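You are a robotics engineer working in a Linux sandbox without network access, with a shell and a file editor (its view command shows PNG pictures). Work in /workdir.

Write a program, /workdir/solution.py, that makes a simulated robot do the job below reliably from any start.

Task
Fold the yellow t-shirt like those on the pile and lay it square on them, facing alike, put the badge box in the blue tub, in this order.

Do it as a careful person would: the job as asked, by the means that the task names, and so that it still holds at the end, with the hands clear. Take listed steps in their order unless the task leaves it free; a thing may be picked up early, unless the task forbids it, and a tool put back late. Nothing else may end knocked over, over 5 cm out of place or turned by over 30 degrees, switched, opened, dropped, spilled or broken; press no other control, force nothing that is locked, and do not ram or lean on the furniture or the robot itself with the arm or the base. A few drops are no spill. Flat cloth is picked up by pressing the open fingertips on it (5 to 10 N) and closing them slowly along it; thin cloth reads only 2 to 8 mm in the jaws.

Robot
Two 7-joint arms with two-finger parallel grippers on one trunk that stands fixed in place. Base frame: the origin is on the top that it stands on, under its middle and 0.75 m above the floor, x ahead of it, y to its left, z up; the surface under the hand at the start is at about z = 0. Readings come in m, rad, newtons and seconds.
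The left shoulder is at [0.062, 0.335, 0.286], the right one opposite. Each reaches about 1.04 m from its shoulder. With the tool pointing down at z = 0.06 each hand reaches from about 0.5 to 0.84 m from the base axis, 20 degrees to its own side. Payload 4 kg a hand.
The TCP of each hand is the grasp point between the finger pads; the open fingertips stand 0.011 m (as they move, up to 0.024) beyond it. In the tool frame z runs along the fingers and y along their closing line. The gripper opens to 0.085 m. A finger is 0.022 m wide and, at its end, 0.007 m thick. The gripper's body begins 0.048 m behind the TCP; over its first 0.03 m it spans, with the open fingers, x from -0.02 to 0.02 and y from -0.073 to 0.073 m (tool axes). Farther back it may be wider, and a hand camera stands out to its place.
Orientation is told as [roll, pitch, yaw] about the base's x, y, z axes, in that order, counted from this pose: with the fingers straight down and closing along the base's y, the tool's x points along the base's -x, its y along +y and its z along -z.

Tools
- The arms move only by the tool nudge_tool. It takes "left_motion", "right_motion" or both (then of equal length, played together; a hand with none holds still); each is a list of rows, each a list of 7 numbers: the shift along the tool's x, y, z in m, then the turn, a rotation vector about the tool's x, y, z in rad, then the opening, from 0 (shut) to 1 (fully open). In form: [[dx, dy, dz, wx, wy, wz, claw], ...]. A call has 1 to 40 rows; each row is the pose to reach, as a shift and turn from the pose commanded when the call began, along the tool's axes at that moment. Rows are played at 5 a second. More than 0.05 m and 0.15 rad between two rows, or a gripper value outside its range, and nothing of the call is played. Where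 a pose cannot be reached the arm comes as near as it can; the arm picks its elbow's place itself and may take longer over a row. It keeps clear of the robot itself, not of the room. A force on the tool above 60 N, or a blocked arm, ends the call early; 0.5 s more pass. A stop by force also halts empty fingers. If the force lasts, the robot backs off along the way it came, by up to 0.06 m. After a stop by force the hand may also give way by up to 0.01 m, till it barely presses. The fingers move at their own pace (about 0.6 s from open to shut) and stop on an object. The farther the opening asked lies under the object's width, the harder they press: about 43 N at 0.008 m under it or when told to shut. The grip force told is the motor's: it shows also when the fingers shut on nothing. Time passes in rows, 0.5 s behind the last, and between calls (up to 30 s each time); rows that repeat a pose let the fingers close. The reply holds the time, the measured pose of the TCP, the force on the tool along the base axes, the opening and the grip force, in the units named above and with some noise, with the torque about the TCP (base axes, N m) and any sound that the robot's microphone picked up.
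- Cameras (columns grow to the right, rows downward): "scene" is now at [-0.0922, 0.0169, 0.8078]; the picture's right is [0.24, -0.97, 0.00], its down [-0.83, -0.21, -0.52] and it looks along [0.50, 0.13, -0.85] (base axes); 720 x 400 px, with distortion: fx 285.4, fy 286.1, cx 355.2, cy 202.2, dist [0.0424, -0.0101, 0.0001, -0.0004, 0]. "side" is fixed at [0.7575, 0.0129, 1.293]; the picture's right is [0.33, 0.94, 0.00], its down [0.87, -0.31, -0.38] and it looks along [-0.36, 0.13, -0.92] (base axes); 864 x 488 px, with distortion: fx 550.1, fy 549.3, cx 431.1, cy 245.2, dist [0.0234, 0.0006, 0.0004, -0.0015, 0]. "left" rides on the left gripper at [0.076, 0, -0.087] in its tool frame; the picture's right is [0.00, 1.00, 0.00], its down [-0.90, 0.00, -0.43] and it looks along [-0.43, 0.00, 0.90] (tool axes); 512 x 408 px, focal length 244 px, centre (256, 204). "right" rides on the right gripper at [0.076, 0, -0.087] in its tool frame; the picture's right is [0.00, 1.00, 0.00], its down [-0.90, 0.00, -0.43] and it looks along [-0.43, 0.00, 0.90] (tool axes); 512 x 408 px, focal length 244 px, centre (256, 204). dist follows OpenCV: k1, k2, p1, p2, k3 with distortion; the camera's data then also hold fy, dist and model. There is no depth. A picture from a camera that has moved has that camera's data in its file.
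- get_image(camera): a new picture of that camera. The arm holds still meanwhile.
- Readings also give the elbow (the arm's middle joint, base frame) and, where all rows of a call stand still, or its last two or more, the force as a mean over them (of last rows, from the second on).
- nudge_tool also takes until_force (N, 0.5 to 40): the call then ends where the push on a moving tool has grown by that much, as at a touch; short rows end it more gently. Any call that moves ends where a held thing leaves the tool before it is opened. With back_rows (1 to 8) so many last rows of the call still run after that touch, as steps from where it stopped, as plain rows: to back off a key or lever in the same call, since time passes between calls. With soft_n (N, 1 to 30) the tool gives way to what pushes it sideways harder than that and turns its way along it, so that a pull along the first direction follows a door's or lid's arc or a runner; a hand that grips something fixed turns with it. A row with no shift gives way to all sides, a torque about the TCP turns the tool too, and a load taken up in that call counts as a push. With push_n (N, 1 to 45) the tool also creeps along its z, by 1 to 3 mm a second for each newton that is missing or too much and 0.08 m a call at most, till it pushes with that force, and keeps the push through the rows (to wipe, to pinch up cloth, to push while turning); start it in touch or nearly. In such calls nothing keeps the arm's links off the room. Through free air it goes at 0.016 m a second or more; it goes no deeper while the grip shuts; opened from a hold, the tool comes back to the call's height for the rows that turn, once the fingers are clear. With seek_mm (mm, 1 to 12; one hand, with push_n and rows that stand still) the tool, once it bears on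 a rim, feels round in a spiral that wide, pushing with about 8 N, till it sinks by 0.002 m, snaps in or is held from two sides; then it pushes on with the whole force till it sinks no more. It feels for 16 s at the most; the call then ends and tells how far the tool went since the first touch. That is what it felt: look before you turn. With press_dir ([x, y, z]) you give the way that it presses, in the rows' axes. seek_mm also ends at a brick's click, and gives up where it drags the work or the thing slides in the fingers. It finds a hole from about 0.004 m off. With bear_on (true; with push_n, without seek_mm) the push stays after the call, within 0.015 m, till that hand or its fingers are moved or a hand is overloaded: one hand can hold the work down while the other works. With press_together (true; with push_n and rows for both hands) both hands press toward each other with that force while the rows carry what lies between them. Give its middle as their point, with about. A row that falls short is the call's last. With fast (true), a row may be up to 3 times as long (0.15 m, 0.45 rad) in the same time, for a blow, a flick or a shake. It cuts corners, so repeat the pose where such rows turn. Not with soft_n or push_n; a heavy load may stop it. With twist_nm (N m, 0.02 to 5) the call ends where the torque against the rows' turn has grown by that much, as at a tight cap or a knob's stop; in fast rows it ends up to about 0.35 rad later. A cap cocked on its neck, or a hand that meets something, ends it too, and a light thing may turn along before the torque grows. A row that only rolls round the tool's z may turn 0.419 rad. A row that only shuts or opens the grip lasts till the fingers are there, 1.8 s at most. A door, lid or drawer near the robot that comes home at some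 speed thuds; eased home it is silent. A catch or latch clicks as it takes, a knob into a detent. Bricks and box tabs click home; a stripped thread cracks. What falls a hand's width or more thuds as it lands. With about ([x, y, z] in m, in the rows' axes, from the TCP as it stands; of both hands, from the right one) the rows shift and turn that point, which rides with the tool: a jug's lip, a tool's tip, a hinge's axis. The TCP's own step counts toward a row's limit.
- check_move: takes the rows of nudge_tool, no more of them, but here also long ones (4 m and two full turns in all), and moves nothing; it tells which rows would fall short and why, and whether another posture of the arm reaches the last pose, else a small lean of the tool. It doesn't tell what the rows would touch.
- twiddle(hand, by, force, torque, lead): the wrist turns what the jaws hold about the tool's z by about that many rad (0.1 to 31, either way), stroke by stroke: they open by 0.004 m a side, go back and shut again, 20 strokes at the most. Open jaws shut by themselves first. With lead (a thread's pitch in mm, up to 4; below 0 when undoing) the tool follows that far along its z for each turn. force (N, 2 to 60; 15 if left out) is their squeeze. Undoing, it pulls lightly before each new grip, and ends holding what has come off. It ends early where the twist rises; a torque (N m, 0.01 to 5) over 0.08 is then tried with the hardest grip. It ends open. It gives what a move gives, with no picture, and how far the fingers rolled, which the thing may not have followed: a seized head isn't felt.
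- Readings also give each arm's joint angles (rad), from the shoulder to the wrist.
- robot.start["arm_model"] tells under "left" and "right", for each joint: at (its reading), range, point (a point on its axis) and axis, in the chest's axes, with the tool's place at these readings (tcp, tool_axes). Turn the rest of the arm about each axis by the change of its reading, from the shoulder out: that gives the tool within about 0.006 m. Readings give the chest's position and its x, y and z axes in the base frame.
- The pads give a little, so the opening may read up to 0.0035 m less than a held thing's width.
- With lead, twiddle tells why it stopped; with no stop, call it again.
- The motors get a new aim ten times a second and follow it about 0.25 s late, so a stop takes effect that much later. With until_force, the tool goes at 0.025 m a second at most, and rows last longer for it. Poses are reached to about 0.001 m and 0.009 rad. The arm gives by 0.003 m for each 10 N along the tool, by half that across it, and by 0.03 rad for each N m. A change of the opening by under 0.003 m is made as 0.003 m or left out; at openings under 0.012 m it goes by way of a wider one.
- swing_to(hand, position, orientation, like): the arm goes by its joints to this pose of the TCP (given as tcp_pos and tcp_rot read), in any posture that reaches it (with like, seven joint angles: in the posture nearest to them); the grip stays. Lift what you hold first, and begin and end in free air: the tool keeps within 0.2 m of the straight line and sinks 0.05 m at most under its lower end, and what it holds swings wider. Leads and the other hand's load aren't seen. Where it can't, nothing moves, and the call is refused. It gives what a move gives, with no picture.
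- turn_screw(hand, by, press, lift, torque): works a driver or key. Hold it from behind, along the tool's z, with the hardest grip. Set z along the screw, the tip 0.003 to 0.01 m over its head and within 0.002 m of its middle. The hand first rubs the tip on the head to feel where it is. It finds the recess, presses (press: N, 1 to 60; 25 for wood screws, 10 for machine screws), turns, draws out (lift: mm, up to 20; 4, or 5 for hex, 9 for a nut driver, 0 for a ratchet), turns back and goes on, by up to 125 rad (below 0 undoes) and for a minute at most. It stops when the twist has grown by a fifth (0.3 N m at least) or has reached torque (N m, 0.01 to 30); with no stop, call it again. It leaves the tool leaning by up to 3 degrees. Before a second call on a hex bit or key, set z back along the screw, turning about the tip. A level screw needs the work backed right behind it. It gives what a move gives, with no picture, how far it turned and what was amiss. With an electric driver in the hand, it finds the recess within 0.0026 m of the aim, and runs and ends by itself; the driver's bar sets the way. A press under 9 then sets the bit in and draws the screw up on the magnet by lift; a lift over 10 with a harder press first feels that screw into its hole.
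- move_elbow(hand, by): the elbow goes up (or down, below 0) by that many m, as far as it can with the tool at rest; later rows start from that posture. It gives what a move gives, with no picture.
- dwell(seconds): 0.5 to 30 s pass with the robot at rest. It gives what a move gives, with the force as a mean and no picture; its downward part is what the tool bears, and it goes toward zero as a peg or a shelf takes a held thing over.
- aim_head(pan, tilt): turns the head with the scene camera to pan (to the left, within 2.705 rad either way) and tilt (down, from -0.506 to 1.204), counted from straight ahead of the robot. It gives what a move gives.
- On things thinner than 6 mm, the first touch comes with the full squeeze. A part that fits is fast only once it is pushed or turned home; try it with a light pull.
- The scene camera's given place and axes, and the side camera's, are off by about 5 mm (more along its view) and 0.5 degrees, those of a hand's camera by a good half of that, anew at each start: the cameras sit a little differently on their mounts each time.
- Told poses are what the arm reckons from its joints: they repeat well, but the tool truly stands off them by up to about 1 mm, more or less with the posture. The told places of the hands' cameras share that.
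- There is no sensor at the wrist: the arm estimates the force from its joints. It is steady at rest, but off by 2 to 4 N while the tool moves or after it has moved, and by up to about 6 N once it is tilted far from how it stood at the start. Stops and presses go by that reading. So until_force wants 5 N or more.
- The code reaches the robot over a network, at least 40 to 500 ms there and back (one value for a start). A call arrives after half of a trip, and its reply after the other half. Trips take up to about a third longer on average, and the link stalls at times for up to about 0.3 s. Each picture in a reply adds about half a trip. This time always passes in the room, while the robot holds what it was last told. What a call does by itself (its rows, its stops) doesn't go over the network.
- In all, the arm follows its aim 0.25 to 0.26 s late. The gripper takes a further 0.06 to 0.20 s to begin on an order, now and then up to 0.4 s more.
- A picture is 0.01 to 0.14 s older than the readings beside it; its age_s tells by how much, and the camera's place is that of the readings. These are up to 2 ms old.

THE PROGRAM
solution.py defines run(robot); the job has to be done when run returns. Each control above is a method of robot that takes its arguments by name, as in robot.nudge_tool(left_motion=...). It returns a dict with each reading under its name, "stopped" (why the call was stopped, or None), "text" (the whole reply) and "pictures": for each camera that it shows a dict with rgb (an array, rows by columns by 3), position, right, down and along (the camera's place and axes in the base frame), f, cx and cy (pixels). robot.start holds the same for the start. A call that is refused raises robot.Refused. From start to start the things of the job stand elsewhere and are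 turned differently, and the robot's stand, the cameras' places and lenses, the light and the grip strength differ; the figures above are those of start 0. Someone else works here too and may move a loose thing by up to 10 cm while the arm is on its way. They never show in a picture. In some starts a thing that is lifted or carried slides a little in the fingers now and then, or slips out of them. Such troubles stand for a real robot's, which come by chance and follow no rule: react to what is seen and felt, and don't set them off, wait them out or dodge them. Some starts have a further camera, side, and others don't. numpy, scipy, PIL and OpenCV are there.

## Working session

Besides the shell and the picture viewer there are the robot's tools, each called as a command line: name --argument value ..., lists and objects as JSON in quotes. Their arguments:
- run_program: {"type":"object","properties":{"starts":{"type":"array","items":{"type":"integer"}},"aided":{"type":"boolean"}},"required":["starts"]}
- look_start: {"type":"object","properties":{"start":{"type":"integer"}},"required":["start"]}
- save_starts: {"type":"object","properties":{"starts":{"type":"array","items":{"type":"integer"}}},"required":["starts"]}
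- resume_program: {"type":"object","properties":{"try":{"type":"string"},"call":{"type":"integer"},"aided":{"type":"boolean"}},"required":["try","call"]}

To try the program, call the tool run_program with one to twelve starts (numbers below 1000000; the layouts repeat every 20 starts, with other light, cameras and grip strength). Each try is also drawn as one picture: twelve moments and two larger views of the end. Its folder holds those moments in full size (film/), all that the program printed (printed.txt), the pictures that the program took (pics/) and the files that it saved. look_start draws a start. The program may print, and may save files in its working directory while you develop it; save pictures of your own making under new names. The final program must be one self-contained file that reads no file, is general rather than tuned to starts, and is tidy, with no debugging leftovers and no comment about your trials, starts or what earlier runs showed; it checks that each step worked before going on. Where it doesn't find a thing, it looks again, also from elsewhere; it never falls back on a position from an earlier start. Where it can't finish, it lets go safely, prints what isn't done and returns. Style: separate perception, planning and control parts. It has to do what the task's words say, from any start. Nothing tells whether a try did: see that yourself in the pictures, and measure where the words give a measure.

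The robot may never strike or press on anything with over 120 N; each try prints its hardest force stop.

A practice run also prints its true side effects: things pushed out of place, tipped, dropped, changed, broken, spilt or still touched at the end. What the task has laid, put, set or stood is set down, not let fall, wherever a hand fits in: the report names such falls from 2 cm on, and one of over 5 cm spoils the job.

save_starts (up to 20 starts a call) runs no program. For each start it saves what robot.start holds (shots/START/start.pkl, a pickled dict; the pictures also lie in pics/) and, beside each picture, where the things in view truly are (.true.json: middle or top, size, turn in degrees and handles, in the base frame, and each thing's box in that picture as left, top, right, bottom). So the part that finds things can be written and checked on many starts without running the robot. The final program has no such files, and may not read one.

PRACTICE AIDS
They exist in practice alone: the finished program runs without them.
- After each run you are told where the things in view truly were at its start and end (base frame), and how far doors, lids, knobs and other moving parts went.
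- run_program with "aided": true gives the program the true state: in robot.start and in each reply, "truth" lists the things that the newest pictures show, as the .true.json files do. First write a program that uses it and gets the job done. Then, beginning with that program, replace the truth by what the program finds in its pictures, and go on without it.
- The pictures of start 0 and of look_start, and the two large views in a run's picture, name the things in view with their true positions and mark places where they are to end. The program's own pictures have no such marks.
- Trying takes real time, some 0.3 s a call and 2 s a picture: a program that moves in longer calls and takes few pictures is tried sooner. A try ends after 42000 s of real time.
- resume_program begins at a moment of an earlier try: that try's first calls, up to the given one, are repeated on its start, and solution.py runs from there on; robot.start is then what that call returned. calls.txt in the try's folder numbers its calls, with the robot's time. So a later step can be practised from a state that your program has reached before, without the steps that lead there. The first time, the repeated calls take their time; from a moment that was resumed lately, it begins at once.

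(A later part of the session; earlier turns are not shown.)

```bash
cd /workdir && cat src/f_shirt.py; cat dev/tail.py dev/b1.py
```

```text
# ================================================================ the job: the shirt

PINCH_FORCE = 8.0
DIAGONAL = 0.68                 # a shirt that hangs this long is held by a corner
LOWEST_REACH = 0.18             # z under which a level hand's camera would meet the basket
TIP_GUESSES = ((0.03, 0.01), (0.035, 0.06), (0.035, -0.035), (0.05, 0.03))     # rise and depth
SPREAD_Y = 0.045                # y of the flat shirt's middle
FOLD_X, COLLAR_Y = 0.48, -0.21  # where the halved shirt's collar lands
DRAG = 0.045                    # how far it is dragged on from there, which pulls its lower layer straight
SIDE_FOLD_SLACK = 0.003         # what a side fold's rounding takes up
CROSS_FOLD_SLACK = 0.016        # what the cross fold's rounding takes up
HEM_GRIP = 0.033                # how far from the hem it is pinched together with the chest
FOLD_GRIP = 0.012               # how far from the cross fold's edge it is pinched
COLLAR_GRIPS = ((0.09, 0.04), (0.09, 0.07), (0.09, 0.11))      # (u, v) beside the collar
LAYS = 4                        # how often the shirt is laid on the pile at the most


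class Folder:
    """Spreads the shirt out, folds it and lays it on the pile."""

    def __init__(self, rig, desk):
        self.rig, self.desk = rig, desk
        self.tried = []
        self.lays, self.neat = 0, False

    # ---------------------------------------------------------------- gripping

    def require(self, *hands):
        if not all(self.rig.holds_cloth(hand) for hand in hands):
            raise Trouble('the shirt is not in the fingers')

    def pinch(self, spots, height=0.0, gap=PINCH_GAP):
        """Press the open fingertips on flat cloth and close them along it. Spots: hand -> (point, yaw)."""
        down = {hand: touching(hand, at_height(point, height + 0.004), yaw, gap)
                for hand, (point, yaw) in spots.items()}
        self.rig.hop({hand: shifted(down[hand], (0, 0, 0.04)) for hand in down}, {**down, 'speed': 0.1})
        closing = np.r_[gap, np.linspace(gap, 0.007, int(gap / 0.025) + 2), 0]
        for gaps in (closing, (0, 0)):
            tracks = {hand: np.array([shifted(self.rig.now[hand], gap=step) for step in gaps]) for hand in down}
            if self.rig.play(tracks, push_n=PINCH_FORCE):
                break
        self.require(*down)

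    def release(self, *hands):
        """Open the fingers; near the table, draw them out along their length."""
        loose = {hand: shifted(self.rig.now[hand], gap=min(self.rig.gap(hand) + 0.035, OPEN)) for hand in hands}
        lifted = {hand: shifted(there, -0.11 * (there[2] < 0.2) * tool_axes(*there[3:6])[:, 2]) for hand, there in loose.items()}
        self.rig.try_move(loose, {'rows': 1}, lifted, speed=0.25)

    def put_down(self):
        """Lower whatever the hands hold to the table's middle and let go of it."""
        hands = [hand for hand in HANDS if self.rig.holds_cloth(hand)]
        if hands:
            spots = {hand: (0.45, -0.02 + 0.12 * SIDE[hand] * (len(hands) - 1)) for hand in hands}
            high = max(0.4 if len(hands) > 1 else 0.65, *(self.rig.tip(hand)[2] for hand in hands))
            for hand in set(HANDS) - set(hands):
                self.release(hand)
                self.rig.try_move({hand: upright(hand, (0.42, 0.45 * SIDE[hand], 0.35), gap=OPEN)})
            self.rig.try_move(*({hand: upright(hand, (*spots[hand], z)) for hand in hands} for z in (high, 0.05)))
        self.release(*HANDS)

    # ---------------------------------------------------------------- looking

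    def survey(self):
        """Look at the table with both hands and the head."""
        self.rig.settle({hand: viewpoint(hand, np.array([0.43, y]), 0.42, 90.0 * SIDE[hand])
                         for hand, y in (('left', 0.31), ('right', -0.07))})
        return Cloth([self.rig.look(camera) for camera in (*HANDS, 'scene')], self.desk.pile)

    def look_closely(self, place):
        """See the shirt from its neck to its cross fold in one picture; give it and its place anew."""
        middle = place.world((0, 0.22))
        yaw = easy_yaw('right', middle, place.angle + 90)
        self.rig.hop({'left': upright('left', (0.42, 0.55, 0.42), gap=OPEN), 'right': viewpoint('right', middle, 0.4, yaw)})
        cloth = Cloth([self.rig.look('right')], self.desk.pile)
        return cloth, cloth.find_print(self.desk.ink)

    # ---------------------------------------------------------------- from a heap to two corners

    def pick_up(self, cloth):
        """Take the heap by a fold on its top; give the hand that has it."""
        rig = self.rig
        hand = 'left' if cloth.thickest_spot()[1] > 0.15 else 'right'
        rig.hop({OTHER[hand]: reaching_in(OTHER[hand], (0.6, 0.1 * SIDE[OTHER[hand]], 0.35), 0.2, OPEN),
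                 hand: viewpoint(hand, cloth.thickest_spot(), 0.33)})
        spot = Cloth([rig.look(hand)], self.desk.pile, 0.05).thickest_spot()
        for z in (0.085, 0.055, 0.03) if cloth.area < 0.12 else ():
            down = upright(hand, at_height(spot, z), gap=0.06)
            rig.try_move({hand: shifted(down, (0, 0, 0.08))}, {hand: down}, {hand: shifted(down, gap=0)}, speed=0.3)
            if rig.holds_cloth(hand):
                return hand
        self.pinch({hand: (spot, outward(hand, spot))})
        return hand

    def pick_up_by_collar(self, place, height):
        """Take the shirt beside its collar, from where it unfurls best; give the hand that has it."""
        hand = 'left' if place.origin[1] > 0.5 else 'right'
        spots = iter(place.world(np.multiply(COLLAR_GRIPS, (-SIDE[hand], 1))))
        self.rig.hop({OTHER[hand]: upright(OTHER[hand], (0.42, 0.62 * SIDE[OTHER[hand]], 0.4), gap=OPEN)})
        persist(lambda: self.pinch({hand: (next(spots), place.angle + 90)}, height), lambda: self.release(hand))
        return hand

    def hang_up(self, holder, height):
        """Raise the shirt clear of the table, which is then cleared, and make the other hand ready."""
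        rig, taker = self.rig, OTHER[holder]
        high = upright(holder, at_height(rig.tip(holder), 0.6))
        rig.move({holder: high}, {holder: hanging_pose(holder, height)}, speed=0.35, calm=6)
        self.require(holder)
        if holder == 'right':
            self.desk.send_board_home()
        ready = reaching_in(taker, (0.6, 0.1 * SIDE[taker], 0.35), 0.2, OPEN)
        if norm(ready[:3] - rig.tip(taker)) > 0.03:
            rig.hop({taker: ready})

    def find_tip(self, holder, rise, depth):
        """Bring the free hand's camera level with the lowest lobe; give its place once it is still."""
        rig, taker, last = self.rig, OTHER[holder], None
        for _ in range(8):
            self.require(holder)
            head = rig.look('scene')
            hanging = hanging_cloth(head, rig.tip(holder), self.desk.pile)
            if not len(hanging):
                continue
            rough = lowest_part(hanging, 0.02)
            height = max(rough[2] + 0.02, LOWEST_REACH)
            if abs(height - rig.tip(taker)[2]) > 0.07:
                rig.move({taker: reaching_in(taker, at_height(rig.tip(holder), height), 0.17, OPEN)})
                continue
            tip = hanging_tip(rig.look(taker), head, rig.tip(holder), self.desk.pile, rise, depth)
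            if tip is not None and last is not None and norm(tip - last) < 0.025:
                return (tip + last) / 2
            last = tip
        if last is None:
            raise Trouble('the end of the hanging shirt is not to be seen')
        return last

    def take_tip(self, holder):
        """Grip the lowest lobe of the hanging shirt with the free hand."""
        rig, taker = self.rig, OTHER[holder]
        for rise, depth in TIP_GUESSES:
            tip = self.find_tip(holder, rise, depth)
            there = reaching_in(taker, tip, -0.02, OPEN)
            rig.move({taker: reaching_in(taker, tip, 0.08, OPEN)}, {taker: there, 'speed': 0.2},
                     {taker: shifted(there, gap=0)})
            if rig.holds_cloth(taker):
                return
            rig.move({taker: reaching_in(taker, at_height(rig.tip(holder), tip[2]), 0.17, OPEN)})
        raise Trouble('the end of the hanging shirt cannot be gripped')

    def hand_over(self, holder):
        """Raise the lower grip over the upper one, which then lets go."""
        rig, riser = self.rig, OTHER[holder]
        length = norm(rig.tip(holder) - rig.tip(riser)) - 0.03
        top = hanging_pose(riser, 0.97)
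        below = top[:3] + length * np.array([0, 0.2 * SIDE[holder], -0.98])
        end = {riser: top, holder: reaching_in(holder, below, 0.0, 0.0)}
        rig.move(*wheel(rig.now, end, riser), speed=0.35, calm=5)
        rig.move({holder: shifted(end[holder], gap=OPEN)}, {'rows': 2},
                 {holder: reaching_in(holder, below, 0.15, OPEN)},
                 {holder: reaching_in(holder, at_height(top, 0.26), 0.17, OPEN)})

    def take_corners(self, holder):
        """Regrip by the lowest point till the hands have two opposite corners, and hold them level."""
        rig = self.rig
        for regrips in range(5):
            self.take_tip(holder)
            length = norm(rig.tip('left') - rig.tip('right'))
            if regrips and length > DIAGONAL - 0.02 * (regrips - 1):
                break
            self.hand_over(holder)
            holder = OTHER[holder]
        else:
            raise Trouble('the shirt does not unfurl')
        end = {hand: upright(hand, (0.70, 0.155 + SIDE[hand] * length / 2, 0.55), 90.0 * SIDE[hand]) for hand in HANDS}
        rig.move(*wheel(rig.now, end, OTHER[holder]), speed=0.35, calm=5)
        self.require(*HANDS)

    def lay_doubled(self, cloth, place, height=0.0):
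        """Take the shirt by two corners and lay it doubled along that diagonal, which bares the shoulders."""
        holder = self.pick_up_by_collar(place, height) if place else self.pick_up(cloth)
        self.hang_up(holder, 0.97 if place else 0.85)
        self.tried.clear()
        self.take_corners(holder)
        self.rig.carry(Hold(self.rig.now), (0.73, 0.155, 0.5, 90), (0.215, 0.155, 0.015, 90), calm=3)
        self.release(*HANDS)

    # ---------------------------------------------------------------- spreading and folding

    def spread(self, cloth, place):
        """Lift the shirt by its shoulders and lay it out with the print up; give the hem's heading."""
        rig = self.rig
        self.pinch(fold_line_pinches(shoulder_spots(cloth, place), 90))
        hold = Hold(rig.now)
        x, start, _, line = hold.stance
        y = SPREAD_Y + (hold.stance[:2] - place.origin) @ direction(line)
        rig.carry(hold, (max(x, 0.48), (start + y) / 2, 0.3, (line + 90) / 2), (0.62, y, 0.64, 90), (0.78, y, 0.61, 90))
        self.require(*HANDS)
        if shows_print(rig.look('scene'), hold.stance):
            rig.carry(hold, (0.24, y, 0.63, 90))
            toward, path = 180.0, ((0.26, 0.57), (0.74, 0.22), (0.74, 0.02))
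        else:
            toward, path = 0.0, ((0.77, 0.51), (0.3, 0.08), (0.16, 0.06), (0.15, 0.015))
        rig.carry(hold, *((x, y, z, 90) for x, z in path), calm=3)
        self.release(*HANDS)
        return toward

    def fold_in_half(self, toward):
        """Lift the spread shirt by both side seams, turn its chest to the right and lay it down chest up."""
        rig, length, goal = self.rig, self.desk.pile.size[0], 180.0 - toward
        cloth = self.survey()
        place = cloth.find_hem(toward)
        if not place:
            raise Trouble('the hem does not lie flat')
        self.pinch(fold_line_pinches(seam_spots(cloth, place, length + 0.002), goal))
        hold = Hold(rig.now)
        x, y, _, line = hold.stance
        rig.tauten(hold, 2 * (HALF_WIDTH - EDGE_GRIP) - 0.004)
        high, end = length + 0.05, COLLAR_Y + DRAG + length
        rig.carry(hold, (x, y, 0.2, line), (x, y, high, line), (FOLD_X, -0.05, high, goal),
                  (FOLD_X, COLLAR_Y - 0.01, high, goal))
        self.require(*HANDS)
        rig.carry(hold, (FOLD_X, COLLAR_Y + 0.025, length - 0.015, goal), (FOLD_X, end - 0.035, 0.025, goal),
                  (FOLD_X, end, 0.01, goal), speed=0.25, calm=3)
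        self.release(*HANDS)

    def lay_on_pile(self, cloth, place):
        """Pinch both layers along one side fold and let the shirt down on the pile in a zigzag."""
        rig, pile = self.rig, self.desk.pile
        u = pile.size[1] / 2 + SIDE_FOLD_SLACK
        fold = pile.size[0] + fold_misfits(cloth, place, pile.size[0])[1]
        hem = 2 * fold + CROSS_FOLD_SLACK - SHIRT_LENGTH
        grips = np.array([(u, hem + HEM_GRIP), (u, fold - FOLD_GRIP)])
        self.pinch(fold_line_pinches(place.world(grips), pile.angle), gap=DEEP_PINCH_GAP)
        hold = Hold(rig.now)
        x, y, _, line = hold.stance
        stances = zigzag(pile, grips)
        rig.carry(hold, (x - 0.05, y, 0.2, line), (x - 0.12, y, stances[0][2], line), stances[0], speed=0.25)
        self.require(*HANDS)
        rig.carry(hold, *stances[1:], speed=0.2, calm=2)
        self.release(*HANDS)

    # ---------------------------------------------------------------- the whole fold

    def check_on_pile(self):
        """Tell whether the shirt stays on the pile; if it does not lie square, begin it anew."""
        rig, desk, pile = self.rig, self.desk, self.desk.pile
        rig.hop({'right': upright('right', (0.42, -0.2, 0.35), gap=OPEN), 'left': viewpoint('left', pile.origin, 0.42, 90.0)})
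        view = rig.look('left')
        cloth = Cloth([view], None, pile.top + FOLDED_HEIGHT / 2)
        place = cloth.find_print(desk.ink)
        self.lays += 1
        self.neat = bool(place) and lies_square(view, cloth, place, pile)
        if self.neat or self.lays == LAYS:
            desk.pile = Block(*pile.origin, pile.angle, pile.size + (0, 0, FOLDED_HEIGHT))
            return True
        print('Trying again: the shirt does not lie square.')
        self.lay_doubled(cloth, place or collar_place(pile), pile.top)
        return False

    def next_step(self):
        """Do what the shirt, as it lies, needs next; tell whether it is then on the pile."""
        desk = self.desk
        whole = self.survey()
        if self.lays and whole.area < 0.015:
            return self.check_on_pile()
        if not whole.area:
            raise Trouble('the shirt is not to be seen')
        place = whole.find_print(desk.ink)
        if place:
            cloth, place = self.look_closely(place)
        if place and is_halved(cloth, place, desk.pile) and self.may_try('lay on pile'):
            desk.shirt_end = whole.points[whole.mask][:, 1].max() + 0.012
            desk.slide_board(max(PILE_NEAR, desk.shirt_end + BOARD[1] / 2))
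            desk.shirt_end = TABLE[0, 1]
            self.lay_on_pile(cloth, place)
            return self.check_on_pile()
        desk.send_board_home()
        neck = None if place else whole.find_neck()
        if neck and self.may_try('spread'):
            self.fold_in_half(self.spread(whole, neck))
        else:
            self.lay_doubled(whole, place if self.may_try('take by the collar') else None)
        return False

    def may_try(self, step):
        """Allow each step three times since the shirt was last shaken out."""
        self.tried.append(step)
        return self.tried.count(step) <= 3

    def fold(self):
        for _ in range(16):
            try:
                if self.next_step():
                    return
            except Trouble as trouble:
                print(f'Trying again: {trouble}.')
                self.put_down()
        raise Trouble('the shirt could not be folded')


# ================================================================ the job

def run(robot):
    rig = Rig(robot)
    desk = Desk(rig)
    folder = Folder(rig, desk)
    to_do = [('find the things', lambda: persist(desk.survey, rig.withdraw)),
             ('make room', lambda: persist(desk.make_room, desk.let_go)),
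             ('fold the shirt onto the pile', folder.fold),
             ('put the moved things back', lambda: persist(desk.put_back, desk.let_go)),
             ('put the badge box in the tub', lambda: persist(desk.put_box_in_tub, desk.let_go)),
             ('take the hands away', rig.withdraw)]
    for index, (_, step) in enumerate(to_do):
        try:
            step()
        except Trouble as trouble:
            print(f'Giving up: {trouble}. Not done: ' + ', '.join(name for name, _ in to_do[index:]) + '.')
            return
    print('The badge box is in the tub, and the shirt is on the pile'
          + ('.' if folder.neat else ', but not done neatly.'))


# ======================================================================== DEV ONLY
import json as _json, os as _os, time as _time, traceback as _tb, pickle as _pickle
np.set_printoptions(precision=3, suppress=True, linewidth=200)
_LOG = open('log.txt', 'w'); _J = open('calls.jsonl', 'w')
try: LANE = int(_os.getcwd().rsplit('start', 1)[1].split('_')[0])
except Exception: LANE = 0
_print = print
def log(*a):
    _LOG.write(' '.join(map(str, a)) + '\n'); _LOG.flush()
def print(*a):
    log('PRINT', *a); _print(*a)
class Stop(BaseException): pass
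class Proxy:
    def __init__(s, robot):
        s.r = robot; s.start = robot.start; s.Refused = robot.Refused; s.n = 0; s.t = robot.start.get('t', 0); s.side = 'side' in robot.start.get('pictures', {}) or _os.path.exists('pics/000_side.png')
        s.truth = {}; s.deadline = DEADLINE; s.note('start', {}, {k: v for k, v in robot.start.items() if k != 'arm_model'})
    def note(s, name, kw, r):
        _J.write(_json.dumps({'n': s.n, 'name': name, 'kw': kw, 'r': {k: v for k, v in r.items() if k != 'pictures'}}, default=lambda o: np.asarray(o).tolist()) + '\n'); _J.flush()
        for t in r.get('truth') or []: s.truth[t['name']] = t
    def __getattr__(s, name):
        def call(**kw):
            if _time.time() > s.deadline: raise Stop()
            t = _time.time()
            try: r = getattr(s.r, name)(**kw)
            except s.Refused as e:
                log(f'   REFUSED {name} {e}'); _J.write(_json.dumps({'n': s.n, 'name': name, 'kw': kw, 'refused': str(e)}, default=lambda o: np.asarray(o).tolist()) + '\n'); raise
            s.n += 1; s.note(name, kw, r); hands = [h for h in HANDS if h + '_motion' in kw or kw.get('hand') == h]
            opt = {k: v for k, v in kw.items() if k in ('fast', 'push_n', 'until_force', 'camera')}
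            rows = len(kw[hands[0] + '_motion']) if name == 'nudge_tool' else ''
            dt = r.get('t', s.t) - s.t; s.t = r.get('t', s.t)
            log(f"   [{s.n}] {name} {rows} {opt or ''} t={s.t} dt={dt:.1f} real={_time.time() - t:.0f} {_time.strftime('%H:%M')}", ('STOP ' + r['stopped'][:150]) if r.get('stopped') else '')
            for h in hands:
                log(f"        {h[0]} {np.array(r[h + '_tcp_pos'])} F{np.array(r[h + '_force'])} w={r[h + '_width']} g={r[h + '_grip_force']} q{np.round(r[h + '_joint angles'], 1)}")
            extra = [l for l in r.get('text', '').split('\n') if l and not l.startswith(('t:', 'left_', 'right_', 'chest', 'head pan', 'left joints', 'right joints', 'stopped')) and name != 'get_image']
            if extra: log('        TEXT', ' | '.join(extra)[:400])
            return r
        return call
    def snap(s, *cams):
        for c in cams:
            if c != 'side' or s.side: s.get_image(camera=c)
def brief(x):
    if isinstance(x, Block): return f'B({x.origin} {x.angle:.0f} {x.size})'
    if isinstance(x, Place): return f'P({x.origin} {x.angle:.0f})'
    if isinstance(x, (tuple, list)): return '(' + ','.join(map(brief, x)) + ')'
    if isinstance(x, float): return f'{x:.3f}'
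    return str(x) if isinstance(x, (str, int, np.ndarray, type(None), np.bool_)) else ''
PX = None
def trace(owner, name, after=()):
    fn = getattr(owner, name) if owner else globals()[name]
    def w(*a, **k):
        if owner in (Folder, Desk): log(f'> [{PX.n}] {name}')
        try: r = fn(*a, **k)
        except Trouble as e:
            log(f'< [{PX.n}] t={PX.t} {name} TROUBLE {e}'); raise
        log(f'< [{PX.n}] t={PX.t} {name} {brief(r)}')
        PX.snap(*after)
        return r
    setattr(owner, name, w) if owner else globals().__setitem__(name, w)
def _wrapfind(name, attr):
    fn = getattr(Cloth, name)
    def f(self, *a):
        pl = fn(self, *a); m = getattr(self, attr, 9)
        im = np.dstack([self.mask * 200, self.ink * 255, ~self.seen * 100]).astype(np.uint8)
        if pl: cv2.polylines(im, [np.rint(((pl.world(np.vstack([top_edge(np.linspace(-.374, .374, 60)), [(.235, .25), (.235, .365), (-.235, .365), (-.235, .25)]])) - TABLE[0]) / CELL)[:, ::-1]).astype(np.int32)], True, (0, 255, 255))
        im = im[::-1, ::-1].copy(); cv2.putText(im, f'{LANE}:{PX.n} {name[5:]} {m:.4f}', (4, 350), 0, .8, (0, 255, 0), 2); cv2.imwrite(f'm{PX.n:03d}_{name[5:]}.png', im)
        log(f'  {name} {m:.4f} {brief(pl)} area {self.area:.3f}')
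        return pl
    setattr(Cloth, name, f)
_wrapfind('find_neck', 'neck_misfit'); _wrapfind('find_print', 'print_misfit')
def save_state(folder):
    log(f'STATE {PX.n} ' + repr(_pickle.dumps(({k: (v if not isinstance(v, Block) else ('B', *v.origin, v.angle, tuple(v.size), v.foot)) for k, v in folder.desk.__dict__.items() if k not in ('rig', 'ink')}, folder.rig.now, folder.tried)).hex()))
    np.save('ink.npy', folder.desk.ink)
_run = run
def run(robot):
    global PX
    PX = Proxy(robot); log('LANE', LANE, _time.ctime())
    try: dev_run(PX)
    except Stop: log('STOPPED', _time.ctime())
    except Exception: log(_tb.format_exc())
    log('END', PX.t, _time.ctime())
for _n in ('pick_up', 'pick_up_by_collar', 'hang_up', 'find_tip', 'take_tip', 'hand_over', 'take_corners', 'check_on_pile', 'look_closely'): trace(Folder, _n)
trace(Folder, 'pinch', ('left', 'right'))
for _n in ('lay_doubled', 'spread', 'fold_in_half', 'lay_on_pile'): trace(Folder, _n, ('side',))
for _n in ('survey', 'find_basket', 'find_pile', 'find_box', 'find_tray', 'find_tub', 'slide_basket', 'slide_board', 'slide_tray', 'put_box_in_tub'): trace(Desk, _n)
for _n in ('is_halved', 'hanging_tip', 'shows_print', 'fold_misfits', 'shoulder_spots', 'seam_spots'): trace(None, _n)
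_carry = Rig.carry
def _c(self, hold, *st, **k):
    _carry(self, hold, *st, **k); log('   stance', hold.stance, round(hold.span, 3))
    if st[-1][2] > 0.2: PX.snap('side', *(['scene'] if st[-1][0] < .7 else []))
Rig.carry = _c
_pd = Folder.put_down
def _put_down(self):
    log('PUT DOWN'); PX.snap('scene', 'side'); _pd(self)
Folder.put_down = _put_down
_ns = Folder.next_step
def _nx(self):
    global RIG; RIG = self.rig
    save_state(self); log(f'> [{PX.n}] t={PX.t} next_step'); return _ns(self)
Folder.next_step = _nx
_sq = lies_square
CHECKS = []
def _report(tag, view, cloth, place, pile):
    t = collar_place(pile); m = PRINT_ZONE.mean(0); o = overhangs(cloth, pile); ok = _sq(view, cloth, place, pile)
    log(f'  {tag} [{PX.n}] offset', t.local(place.world(m)) - m, 'angle', round(wrap(place.angle - t.angle), 1), 'min', o.min(1), 'max', o.max(1), 'creased', round(1e4 * creased_area(view, place, pile), 1), ok, PX.truth.get('yellow t-shirt'))
    return ok
def _closeups(pile):
    for p, h, yaw in (((0, -.08), .2, 90.), ((.12, 0), .2, 0.)):
        RIG.hop({'left': viewpoint('left', pile.origin + p, h, yaw)}); PX.snap('left')
def lies_square(view, cloth, place, pile):
    ok = _report('SQUARE', view, cloth, place, pile); CHECKS.append(ok)
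    PX.snap('side', 'scene')
    try:
        _closeups(pile)
        t = collar_place(pile)
        log(f'> [{PX.n}] PAT')
        down = touching('left', at_height(t.world((-0.112, pile.size[0] - 0.04)), pile.top + 0.016), pile.angle + 90, 0.04)
        up = shifted(down, (0, 0, 0.07))
        RIG.hop({'left': up}); RIG.try_move({'left': down}, {'rows': 3}, speed=0.1); PX.snap('left', 'side'); RIG.move({'left': up}, speed=0.15)
        RIG.hop({'left': viewpoint('left', pile.origin, 0.42, 90.0)})
        view = RIG.look('left'); cloth = Cloth([view], None, pile.top + FOLDED_HEIGHT / 2); again = cloth.find_print(INK[0])
        if again: _report('PATTED', view, cloth, again, pile)
        _closeups(pile)
    except Trouble as e: log('LOOK TROUBLE', e)
    raise Stop()
LOOP_ROOM, LOOP_TURN = {0: (.02, 4.), 1: (.028, 7.), 2: (.012, 4.), 3: (.028, 4.), 4: (.02, 4.)}[LANE % 5]
_lop = Folder.lay_on_pile
def _lay(self, cloth, place):
    global HEM_GRIP
    t = PX.truth.get('yellow t-shirt'); length = self.desk.pile.size[0]
    if t:
        c = place.local(np.array(t['own_corners'][:2])); true = c[1, 1] + (c[0, 1] - c[1, 1]) * (0.148 - c[1, 0]) / (c[0, 0] - c[1, 0])
        pred = 2 * (length + fold_misfits(cloth, place, length)[1]) + CROSS_FOLD_SLACK - SHIRT_LENGTH
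        HEM_GRIP = float(np.clip(true + 0.024 - pred, 0.033, 0.055)); log('  HEM true', round(true, 3), 'predicted', round(pred, 3), 'grip', round(HEM_GRIP, 3), 'loop', LOOP_ROOM, LOOP_TURN)
    _lop(self, cloth, place)
Folder.lay_on_pile = _lay
trace(Rig, 'tauten')
INK = []
_cp = Folder.check_on_pile
def _check(self):
    INK[:] = [self.desk.ink]; return _cp(self)
Folder.check_on_pile = _check
_rel = Folder.release
def _release(self, *hands):
    if self.tried[-1:] == ['lay on pile']: PX.snap('left', 'right', 'side')
    _rel(self, *hands)
Folder.release = _release
trace(Cloth, 'find_hem'); trace(None, 'lies_square')
def dev_run(robot): _run(robot)
```

```bash
cd /workdir && ls runs runs/014* | head -50; cat dev/pick.py dev/real.py dev/ortho.py dev/an10.py dev/an12.py; ls /tmp/hang.py && cat /tmp/hang.py
```

```text
runs:
003_start0
004_start0
004_start1
004_start10
004_start11
004_start2
004_start3
004_start4
004_start5
004_start6
004_start7
004_start8
004_start9
005_start0
005_start1
005_start2
005_start3
006_start0
006_start1
006_start10
006_start11
006_start2
006_start3
006_start4
006_start5
006_start6
006_start7
006_start8
006_start9
007_start0
007_start1
007_start2
008_start0
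008_start1
008_start2
008_start4
008_start7
009_start0
010_start1
010_start2
011_start0
011_start1
011_start2
012_start12
012_start13
012_start14
012_start15
012_start16
013_start17
"""pick.py RUN COLS W 'spec' ... ; spec = KEY[+k]:camera[:x0,y0,x1,y1]  -> k-th picture of that camera after the log line matching KEY"""
import sys,re,glob,cv2,numpy as np
sys.path.insert(0,'/workdir/sim'); import mont
run,cols,w=sys.argv[1],int(sys.argv[2]),int(sys.argv[3]); ims=[];labels=[]
lanes=None
if '@' in run: run,l=run.split('@'); lanes=[int(x) for x in l.split(',')]
dirs=sorted(glob.glob(f'/workdir/runs/{run}_*start*'),key=lambda d:int(re.findall(r'start(\d+)',d)[-1]))
for d in dirs:
    lane=int(re.findall(r'start(\d+)',d)[-1])
    if lanes and lane not in lanes: continue
    L=open(d+'/log.txt').read().split('\n')
    for spec in sys.argv[4:]:
        p=spec.split(':'); m=re.match(r'(.*?)(?:#(\d+))?([+-]\d+)?$',p[0]); key,occ,k=m[1],int(m[2] or 0),int(m[3] or 0)
        hit=[l for l in L if re.search(key,l) and re.search(r'\[(\d+)\]',l)]
        im=None
        if len(hit)>occ:
            n=int(re.search(r'\[(\d+)\]',hit[occ])[1]); fs=sorted(glob.glob(f'{d}/pics/*_{p[1]}.png')); ns=[0]+[int(re.search(r'\[(\d+)\]',l)[1]) for l in L if 'get_image' in l and p[1] in l]
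            i=sum(x<=n for x in ns)+k
            if 0<=i<len(fs):
                im=cv2.imread(fs[i]); lab=f'{lane}:{ns[i]}'
                if len(p)>2: x0,y0,x1,y1=map(int,p[2].split(',')); im=im[y0:y1,x0:x1]
        if im is not None: ims.append(im); labels.append(lab)
        elif len(sys.argv)>5: ims.append(np.zeros((10,20,3),np.uint8)); labels.append(str(lane))
mont.montage(ims,cols,w,labels=labels)
"""offline access to real tries: views with limbs, states"""
import json,glob,re,os,sys,numpy as np,cv2
sys.path.insert(0,'/workdir/sim'); import mont
np.set_printoptions(precision=3,suppress=True,linewidth=220)
for _f in sorted(glob.glob('/workdir/src/?_*.py')): exec(compile(open(_f).read(),_f,'exec'))
class Try:
    def __init__(s,run,lane):
        s.dir=glob.glob(f'/workdir/runs/{run}_*start{lane}')[0]; s.lane=lane
        s.calls=[d for d in map(json.loads,open(s.dir+'/calls.jsonl')) if 'r' in d]; s.log=open(s.dir+'/log.txt').read().split('\n')
        s.files={}
        for cam in('scene','left','right','side'):
            fs=[f for f in sorted(glob.glob(f'{s.dir}/pics/*_{cam}.png')) if not os.path.basename(f).startswith('000_')]
            for d,f in zip([d for d in s.calls if d['name']=='get_image' and d['kw']['camera']==cam],fs): s.files[d['n']]=(cam,f)
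    def state(s,n): return [d['r'] for d in s.calls if d['n']<=n and 'left_tcp_pos' in d['r']][-1]
    def truth(s,n,name='yellow t-shirt'): return [t for d in s.calls if d['n']<=n for t in d['r'].get('truth') or [] if t['name']==name][-1]
    def marks(s,key): return [int(re.search(r'\[(\d+)\]',l)[1]) for l in s.log if re.search(key,l) and re.search(r'\[(\d+)\]',l)]
    def rig(s,n):
        r=Rig.__new__(Rig); r.state=s.state(n); return r
    def tip(s,n,h): return s.rig(n)._measured(h)[0]
    def last(s,n,cam): return max(k for k,(c,f) in s.files.items() if k<=n and c==cam)
    def view(s,n,cam=None):
        if cam: n=s.last(n,cam)
        cam,f=s.files[n]; p=json.load(open(f[:-3]+'json')); p['rgb']=cv2.imread(f)[...,::-1]; r=s.rig(n)
        return View(p,r._limbs(cam),r.gap(cam) if cam in HANDS else None)
    def pile(s,n=999):
        l=[l for l in s.log if re.search(r'< .*find_pile B',l) and int(re.search(r'\[(\d+)\]',l)[1])<=n][-1]; v=[float(x) for x in re.findall(r'-?\d+\.?\d*',l.split('B(')[1])]
        return Block(v[0],v[1],v[2],v[3:6])
"""ortho.py RUN lanes : top views (0.75 mm/px) of the halved shirt and of the result on the pile"""
import sys; sys.path.insert(0,'/workdir/dev')
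from real import *
def ortho(view,place,lo,hi,z,cell=0.001):
    g=grid(lo,hi,cell); im=view.sample(at_height(place.world(g),z)); return np.ascontiguousarray(np.clip(im*1.25,0,255).astype(np.uint8)[...,::-1])
def rect(im,lo,cell,a,b,col):
    p=[tuple(np.rint((np.array(q)-lo)/cell).astype(int)[::-1].tolist()) for q in (a,b)]; cv2.rectangle(im,p[0],p[1],col,1)
if __name__=='__main__':
    ims=[];labs=[]
    for lane in map(int,sys.argv[2].split(',')):
        T=Try(sys.argv[1],lane)
        for n in (T.marks(r'SQUARE \[') or T.marks(r'< .*lies_square')):
            pile=T.pile(n); lo=np.array((-.25,-.2)); im=ortho(T.view(n,'left'),pile,lo,-lo,pile.top+0.02); rect(im,lo,.001,-pile.size[:2]/2,pile.size[:2]/2,(0,255,0)); ims.append(im); labs.append(f'{lane}:{n}')
    mont.montage(ims,int(sys.argv[3]) if len(sys.argv)>3 else 3,400,labels=labs)
"""an10.py RUN lanes: spread and halved geometry against truth, with top views of the halved shirt"""
import sys; sys.path.insert(0,'/workdir/dev')
from real import *
from ortho import ortho,rect
ims=[];labs=[]
for lane in map(int,sys.argv[2].split(',')):
    T=Try(sys.argv[1],lane); ink=np.load(T.dir+'/ink.npy')
    for ns in T.marks(r'< .*seam_spots'):
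        t=T.truth(ns); oc=np.array(t['own_corners']); nk=np.array(t['neck'])
        hem=Place(*(oc[0,:2]+oc[1,:2])/2,heading(oc[0]-oc[1])); 
        l=[l for l in T.log if re.search(rf'< \[{ns}\].*seam_spots',l)][0]
        sp=np.array([float(x) for x in re.findall(r'-?\d+\.?\d*',l.split('spots')[1])]).reshape(-1,2)
        print('==',lane,ns,'hem width',round(norm(oc[0]-oc[1]),3),'angle',round(hem.angle,1),'neck in hem axes',hem.local(nk),'sleeves',hem.local(oc[2:]).ravel(),'z',oc[:,2],'top',t['top_z'])
        print('   spots in hem axes',hem.local(sp).ravel(), 'dist to corners',[round(min(norm(s-c[:2]) for c in oc[:2]),3) for s in sp])
        for d in T.calls:
            if ns<d['n']<ns+14 and d['name']=='nudge_tool': r=d['r']; print('    ',d['n'],'w',r['left_width'],r['right_width'],*( [hem.local(T.tip(d['n'],h)) for h in HANDS] if 'push_n' in d['kw'] else []),r['stopped'] or '', end=';')
        print()
        nh=[m for m in T.marks(r'< .*is_halved') if m>ns]
        if not nh: continue
        nh=nh[0]; v=T.view(nh,'right'); cl=Cloth([v],T.pile(nh)); pl=cl.find_print(ink); t=T.truth(nh); oc=np.array(t['own_corners'])
        print('   halved: place',pl.origin,round(pl.angle,1),'hem',pl.local(oc[:2]).ravel(),'sleeves',pl.local(oc[2:]).ravel(),'neck',pl.local(np.array(t['neck'])),'top',t['top_z'])
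        print('   fold v at u=-.2..+.2',np.array([pl.local(cl.edge(pl.world((u,.36)),pl.axes[1],.1))[1] for u in np.linspace(-.2,.2,9)]))
        lo=np.array((-.4,-.05)); im=ortho(v,pl,lo,(.4,.45),.004)
        for c in pl.local(oc): cv2.circle(im,tuple(np.rint((c-lo)/.001).astype(int)[::-1].tolist()),6,(0,0,255),-1)
        rect(im,lo,.001,(-.1425,0),(.1425,.361),(0,255,0)); ims.append(np.ascontiguousarray(np.rot90(im,-1))); labs.append(f'{lane}:{nh}')
mont.montage(ims,3,640,labels=labs)
"""an12.py RUN lanes: slope maps of the shirt on the pile and of the halved shirt, in the shirt's axes"""
import sys; sys.path.insert(0,'/workdir/dev')
from real import *
ims=[];labs=[]
for lane in map(int,sys.argv[2].split(',')):
    T=Try(sys.argv[1],lane); ink=np.load(T.dir+'/ink.npy')
    for n in T.marks(r'SQUARE \['):
        pile=T.pile(n); v=T.view(n,'left'); cl=Cloth([v],None,pile.top+FOLDED_HEIGHT/2); pl=cl.find_print(ink)
        nh=max(m for m in T.marks(r'< .*is_halved') if m<n); vh=T.view(nh,'right'); ph=Cloth([vh],T.pile(nh)).find_print(ink)
        g=grid((-.17,-.03),(.17,.39),CELL)
        for view,p,z in ((vh,ph,.004),(v,pl,pile.top+FOLDED_HEIGHT/2)):
            c=view.sample(at_height(p.world(g),z)); sh=np.log(c[...,:2].sum(-1)+10)
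            sl=ndimage.gaussian_gradient_magnitude(sh,2)/CELL; ridge=ndimage.gaussian_filter(sh,3)-ndimage.gaussian_filter(sh,.8)
            im=np.hstack([np.clip(c*1.25,0,255)[...,::-1].transpose(1,0,2),cv2.applyColorMap(np.uint8(np.clip(sl*6,0,255)),cv2.COLORMAP_JET).transpose(1,0,2),np.dstack([np.clip(128-ridge*1200,0,255)]*3).transpose(1,0,2)]).astype(np.uint8)
            ims.append(cv2.resize(im,None,fx=2,fy=2)); labs.append(f'{lane}:{n}')
mont.montage(ims,2,900,labels=labs)
/tmp/hang.py
import sys; sys.path.insert(0,'/workdir/dev')
from real import *
for run,lanes in (('012',(12,13,14,15,16)),('013',(17,18,19,2,3)),('014',(5,6,7,8,9))):
  for lane in lanes:
    T=Try(run,lane)
    for n0,n1 in zip(T.marks(r'> .*fold_in_half'),T.marks(r'< .*fold_in_half')):
        ns=[d['n'] for d in T.calls if n0<d['n']<=n1+1 and d['name']=='get_image' and d['kw']['camera']=='side']
        if len(ns)<2: continue
        t=T.truth(ns[-2]); L,R=T.tip(ns[-2],'left'),T.tip(ns[-2],'right'); oc=np.array(t['own_corners'])
        t2=T.truth(ns[-1]); o2=np.array(t2['own_corners'])
        nl=[d['n'] for d in T.calls if n0<d['n']<=n1 and d['name']=='nudge_tool'][-2]; L2,R2=T.tip(nl,'left'),T.tip(nl,'right')
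        print(run,lane,'hang: +u hem',oc[0]-R,'-u hem',oc[1]-L,'slv',oc[3]-R,oc[2]-L,'neck',np.array(t['neck'])-(L+R)/2,'| laid',(o2[0]-R2)[:2],(o2[1]-L2)[:2],(np.array(t2['neck'])-(L2+R2)/2)[:2])
```

```bash
cd /workdir && python3 dev/an10.py 014 5,6,7,8,9 && python3 /tmp/hang.py | tail -8
```

```text
== 5 75 hem width 0.477 angle -90.2 neck in hem axes [ 0.004 -0.509] sleeves [-0.225 -0.462  0.265 -0.452] z [0.003 0.005 0.001 0.004] top 0.037
   spots in hem axes [ 0.228 -0.322 -0.205 -0.327] dist to corners [0.322, 0.329]
     76 w 0.0455 0.0451 ;     77 w 0.0084 0.0077 [-0.203 -0.326] [ 0.228 -0.32 ] ;     80 w 0.0035 0.0035 ;     83 w 0.0035 0.0035 ;     84 w 0.0385 0.0385 ;     86 w 0.0851 0.0851 ;     88 w 0.0851 0.0851 ;
   halved: place [ 0.464 -0.154] -4.8 hem [ 0.25   0.133 -0.211  0.045] sleeves [-0.268  0.159  0.266  0.179] neck [-0.001  0.012] top 0.035
   fold v at u=-.2..+.2 [0.349 0.351 0.357 0.361 0.367 0.37  0.372 0.378 0.38 ]
== 6 89 hem width 0.419 angle -91.1 neck in hem axes [-0.027 -0.563] sleeves [-0.221 -0.496  0.234 -0.48 ] z [0.01  0.005 0.001 0.001] top 0.065
   spots in hem axes [ 0.208 -0.313 -0.207 -0.325] dist to corners [0.313, 0.325]
     90 w 0.0459 0.0456 ;     91 w 0.0084 0.0036 [-0.205 -0.323] [ 0.209 -0.313] ;     94 w 0.0048 0.0036 ;     95 w 0.0048 0.0036 ;     96 w 0.0045 0.0031 ;     99 w 0.0045 0.0031 ;     100 w 0.0392 0.0384 ;     102 w 0.0851 0.0851 ;
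   halved: place [ 0.447 -0.142] -4.5 hem [ 0.25   0.108 -0.221  0.033] sleeves [-0.241  0.149  0.292  0.168] neck [0.002 0.009] top 0.032
   fold v at u=-.2..+.2 [0.35  0.358 0.362 0.366 0.37  0.372 0.374 0.376 0.378]
== 7 95 hem width 0.451 angle -91.1 neck in hem axes [-0.006 -0.552] sleeves [-0.248 -0.448  0.297 -0.47 ] z [0.007 0.002 0.019 0.001] top 0.058
   spots in hem axes [ 0.219 -0.31  -0.204 -0.308] dist to corners [0.31, 0.308]
     96 w 0.0449 0.0449 ;     97 w 0.0075 0.0075 [-0.204 -0.306] [ 0.217 -0.31 ] ;     100 w 0.0037 0.0037 ;     101 w 0.0037 0.0037 ;     102 w 0.0037 0.0037 ;     105 w 0.0037 0.0037 ;     106 w 0.0384 0.0384 ;     108 w 0.0853 0.0853 ;
   halved: place [ 0.469 -0.16 ] -1.3 hem [ 0.237  0.131 -0.231  0.107] sleeves [-0.254  0.147  0.269  0.157] neck [-0.002  0.011] top 0.032
   fold v at u=-.2..+.2 [0.378 0.38  0.381 0.382 0.383 0.386 0.389 0.392 0.387]
== 8 311 hem width 0.441 angle -102.4 neck in hem axes [-0.014 -0.417] sleeves [-0.201 -0.456  0.204 -0.462] z [0.002 0.002 0.006 0.033] top 0.051
   spots in hem axes [ 0.194 -0.302 -0.163 -0.3  ] dist to corners [0.303, 0.305]
     312 w 0.046 0.0456 ;     313 w 0.0036 0.0068 [-0.162 -0.298] [ 0.191 -0.301] ;     316 w 0.0036 0.0036 ;     317 w 0.0036 0.0036 stopped in row 5 (left hand): the force on the tool changed by as much as was asked; the commanded pose now lies on the row's line, as far along as the tool got;     318 w 0.0032 0.0036 ;     321 w 0.0032 0.0036 ;     322 w 0.0384 0.0388 ;     324 w 0.0851 0.0851 ;
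   halved: place [ 0.493 -0.178] 1.9 hem [ 0.221  0.131 -0.221  0.154] sleeves [-0.228  0.165  0.215  0.14 ] neck [-0.014  0.03 ] top 0.039
   fold v at u=-.2..+.2 [0.392 0.396 0.392 0.385 0.387 0.383 0.386 0.38  0.381]
== 9 79 hem width 0.437 angle -96.8 neck in hem axes [ 0.007 -0.547] sleeves [-0.138 -0.481  0.236 -0.464] z [ 0.002 -0.004  0.001  0.003] top 0.044
   spots in hem axes [ 0.221 -0.326 -0.187 -0.293] dist to corners [0.326, 0.295]
     80 w 0.0452 0.0456 ;     81 w 0.0024 0.0068 [-0.188 -0.292] [ 0.221 -0.326] ;     84 w 0.0024 0.0037 ;     85 w 0.0024 0.0037 ;     86 w 0.0024 0.0037 ;     89 w 0.0024 0.0037 ;     90 w 0.0371 0.0384 ;     92 w 0.0853 0.0853 ;
   halved: place [ 0.516 -0.158] 6.1 hem [ 0.186  0.062 -0.242  0.143] sleeves [-0.275  0.139  0.236  0.181] neck [-0.001  0.013] top 0.032
   fold v at u=-.2..+.2 [0.389 0.387 0.381 0.374 0.37  0.363 0.357 0.348 0.347]
013 2 hang: +u hem [ 0.05   0.059 -0.27 ] -u hem [-0.015  0.045 -0.301] slv [ 0.073  0.001 -0.241] [-0.043  0.013 -0.241] neck [-0.001  0.01  -0.362] | laid [ 0.05  -0.215] [-0.022 -0.258] [ 0.002 -0.351]
013 3 hang: +u hem [ 0.053  0.025 -0.277] -u hem [-0.018  0.023 -0.306] slv [ 0.013  0.005 -0.255] [-0.052  0.004 -0.248] neck [ 0.003  0.001 -0.36 ] | laid [ 0.056 -0.24 ] [-0.014 -0.275] [ 0.004 -0.348]
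013 3 hang: +u hem [ 0.038  0.044 -0.283] -u hem [-0.001 -0.001 -0.305] slv [ 0.051  0.011 -0.255] [-0.031  0.016 -0.233] neck [-0.004  0.002 -0.349] | laid [ 0.039 -0.253] [-0.01  -0.286] [-0.    -0.341]
014 5 hang: +u hem [ 0.031  0.031 -0.297] -u hem [-0.006  0.026 -0.317] slv [ 0.049  0.004 -0.238] [-0.057  0.02  -0.212] neck [-0.017 -0.007 -0.338] | laid [ 0.027 -0.236] [-0.008 -0.285] [-0.018 -0.336]
014 6 hang: +u hem [ 0.008  0.035 -0.3  ] -u hem [-0.02   0.001 -0.321] slv [ 0.048 -0.004 -0.247] [-0.051  0.003 -0.223] neck [-0.032 -0.011 -0.338] | laid [ 0.006 -0.255] [-0.034 -0.293] [-0.032 -0.335]
014 7 hang: +u hem [ 0.012  0.05  -0.28 ] -u hem [-0.015  0.026 -0.29 ] slv [ 0.041  0.02  -0.259] [-0.051  0.006 -0.244] neck [-0.011  0.001 -0.358] | laid [ 0.014 -0.238] [-0.021 -0.25 ] [-0.011 -0.352]
014 8 hang: +u hem [ 0.049  0.023 -0.266] -u hem [-0.022  0.031 -0.288] slv [ 0.044  0.009 -0.251] [-0.037  0.01  -0.248] neck [-0.002 -0.002 -0.367] | laid [ 0.042 -0.246] [-0.027 -0.237] [-0.002 -0.354]
014 9 hang: +u hem [-0.002  0.031 -0.306] -u hem [-0.013  0.032 -0.291] slv [ 0.038  0.032 -0.218] [-0.037 -0.004 -0.264] neck [ 0.03  -0.005 -0.353] | laid [-0.001 -0.274] [-0.004 -0.241] [ 0.033 -0.344]
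```

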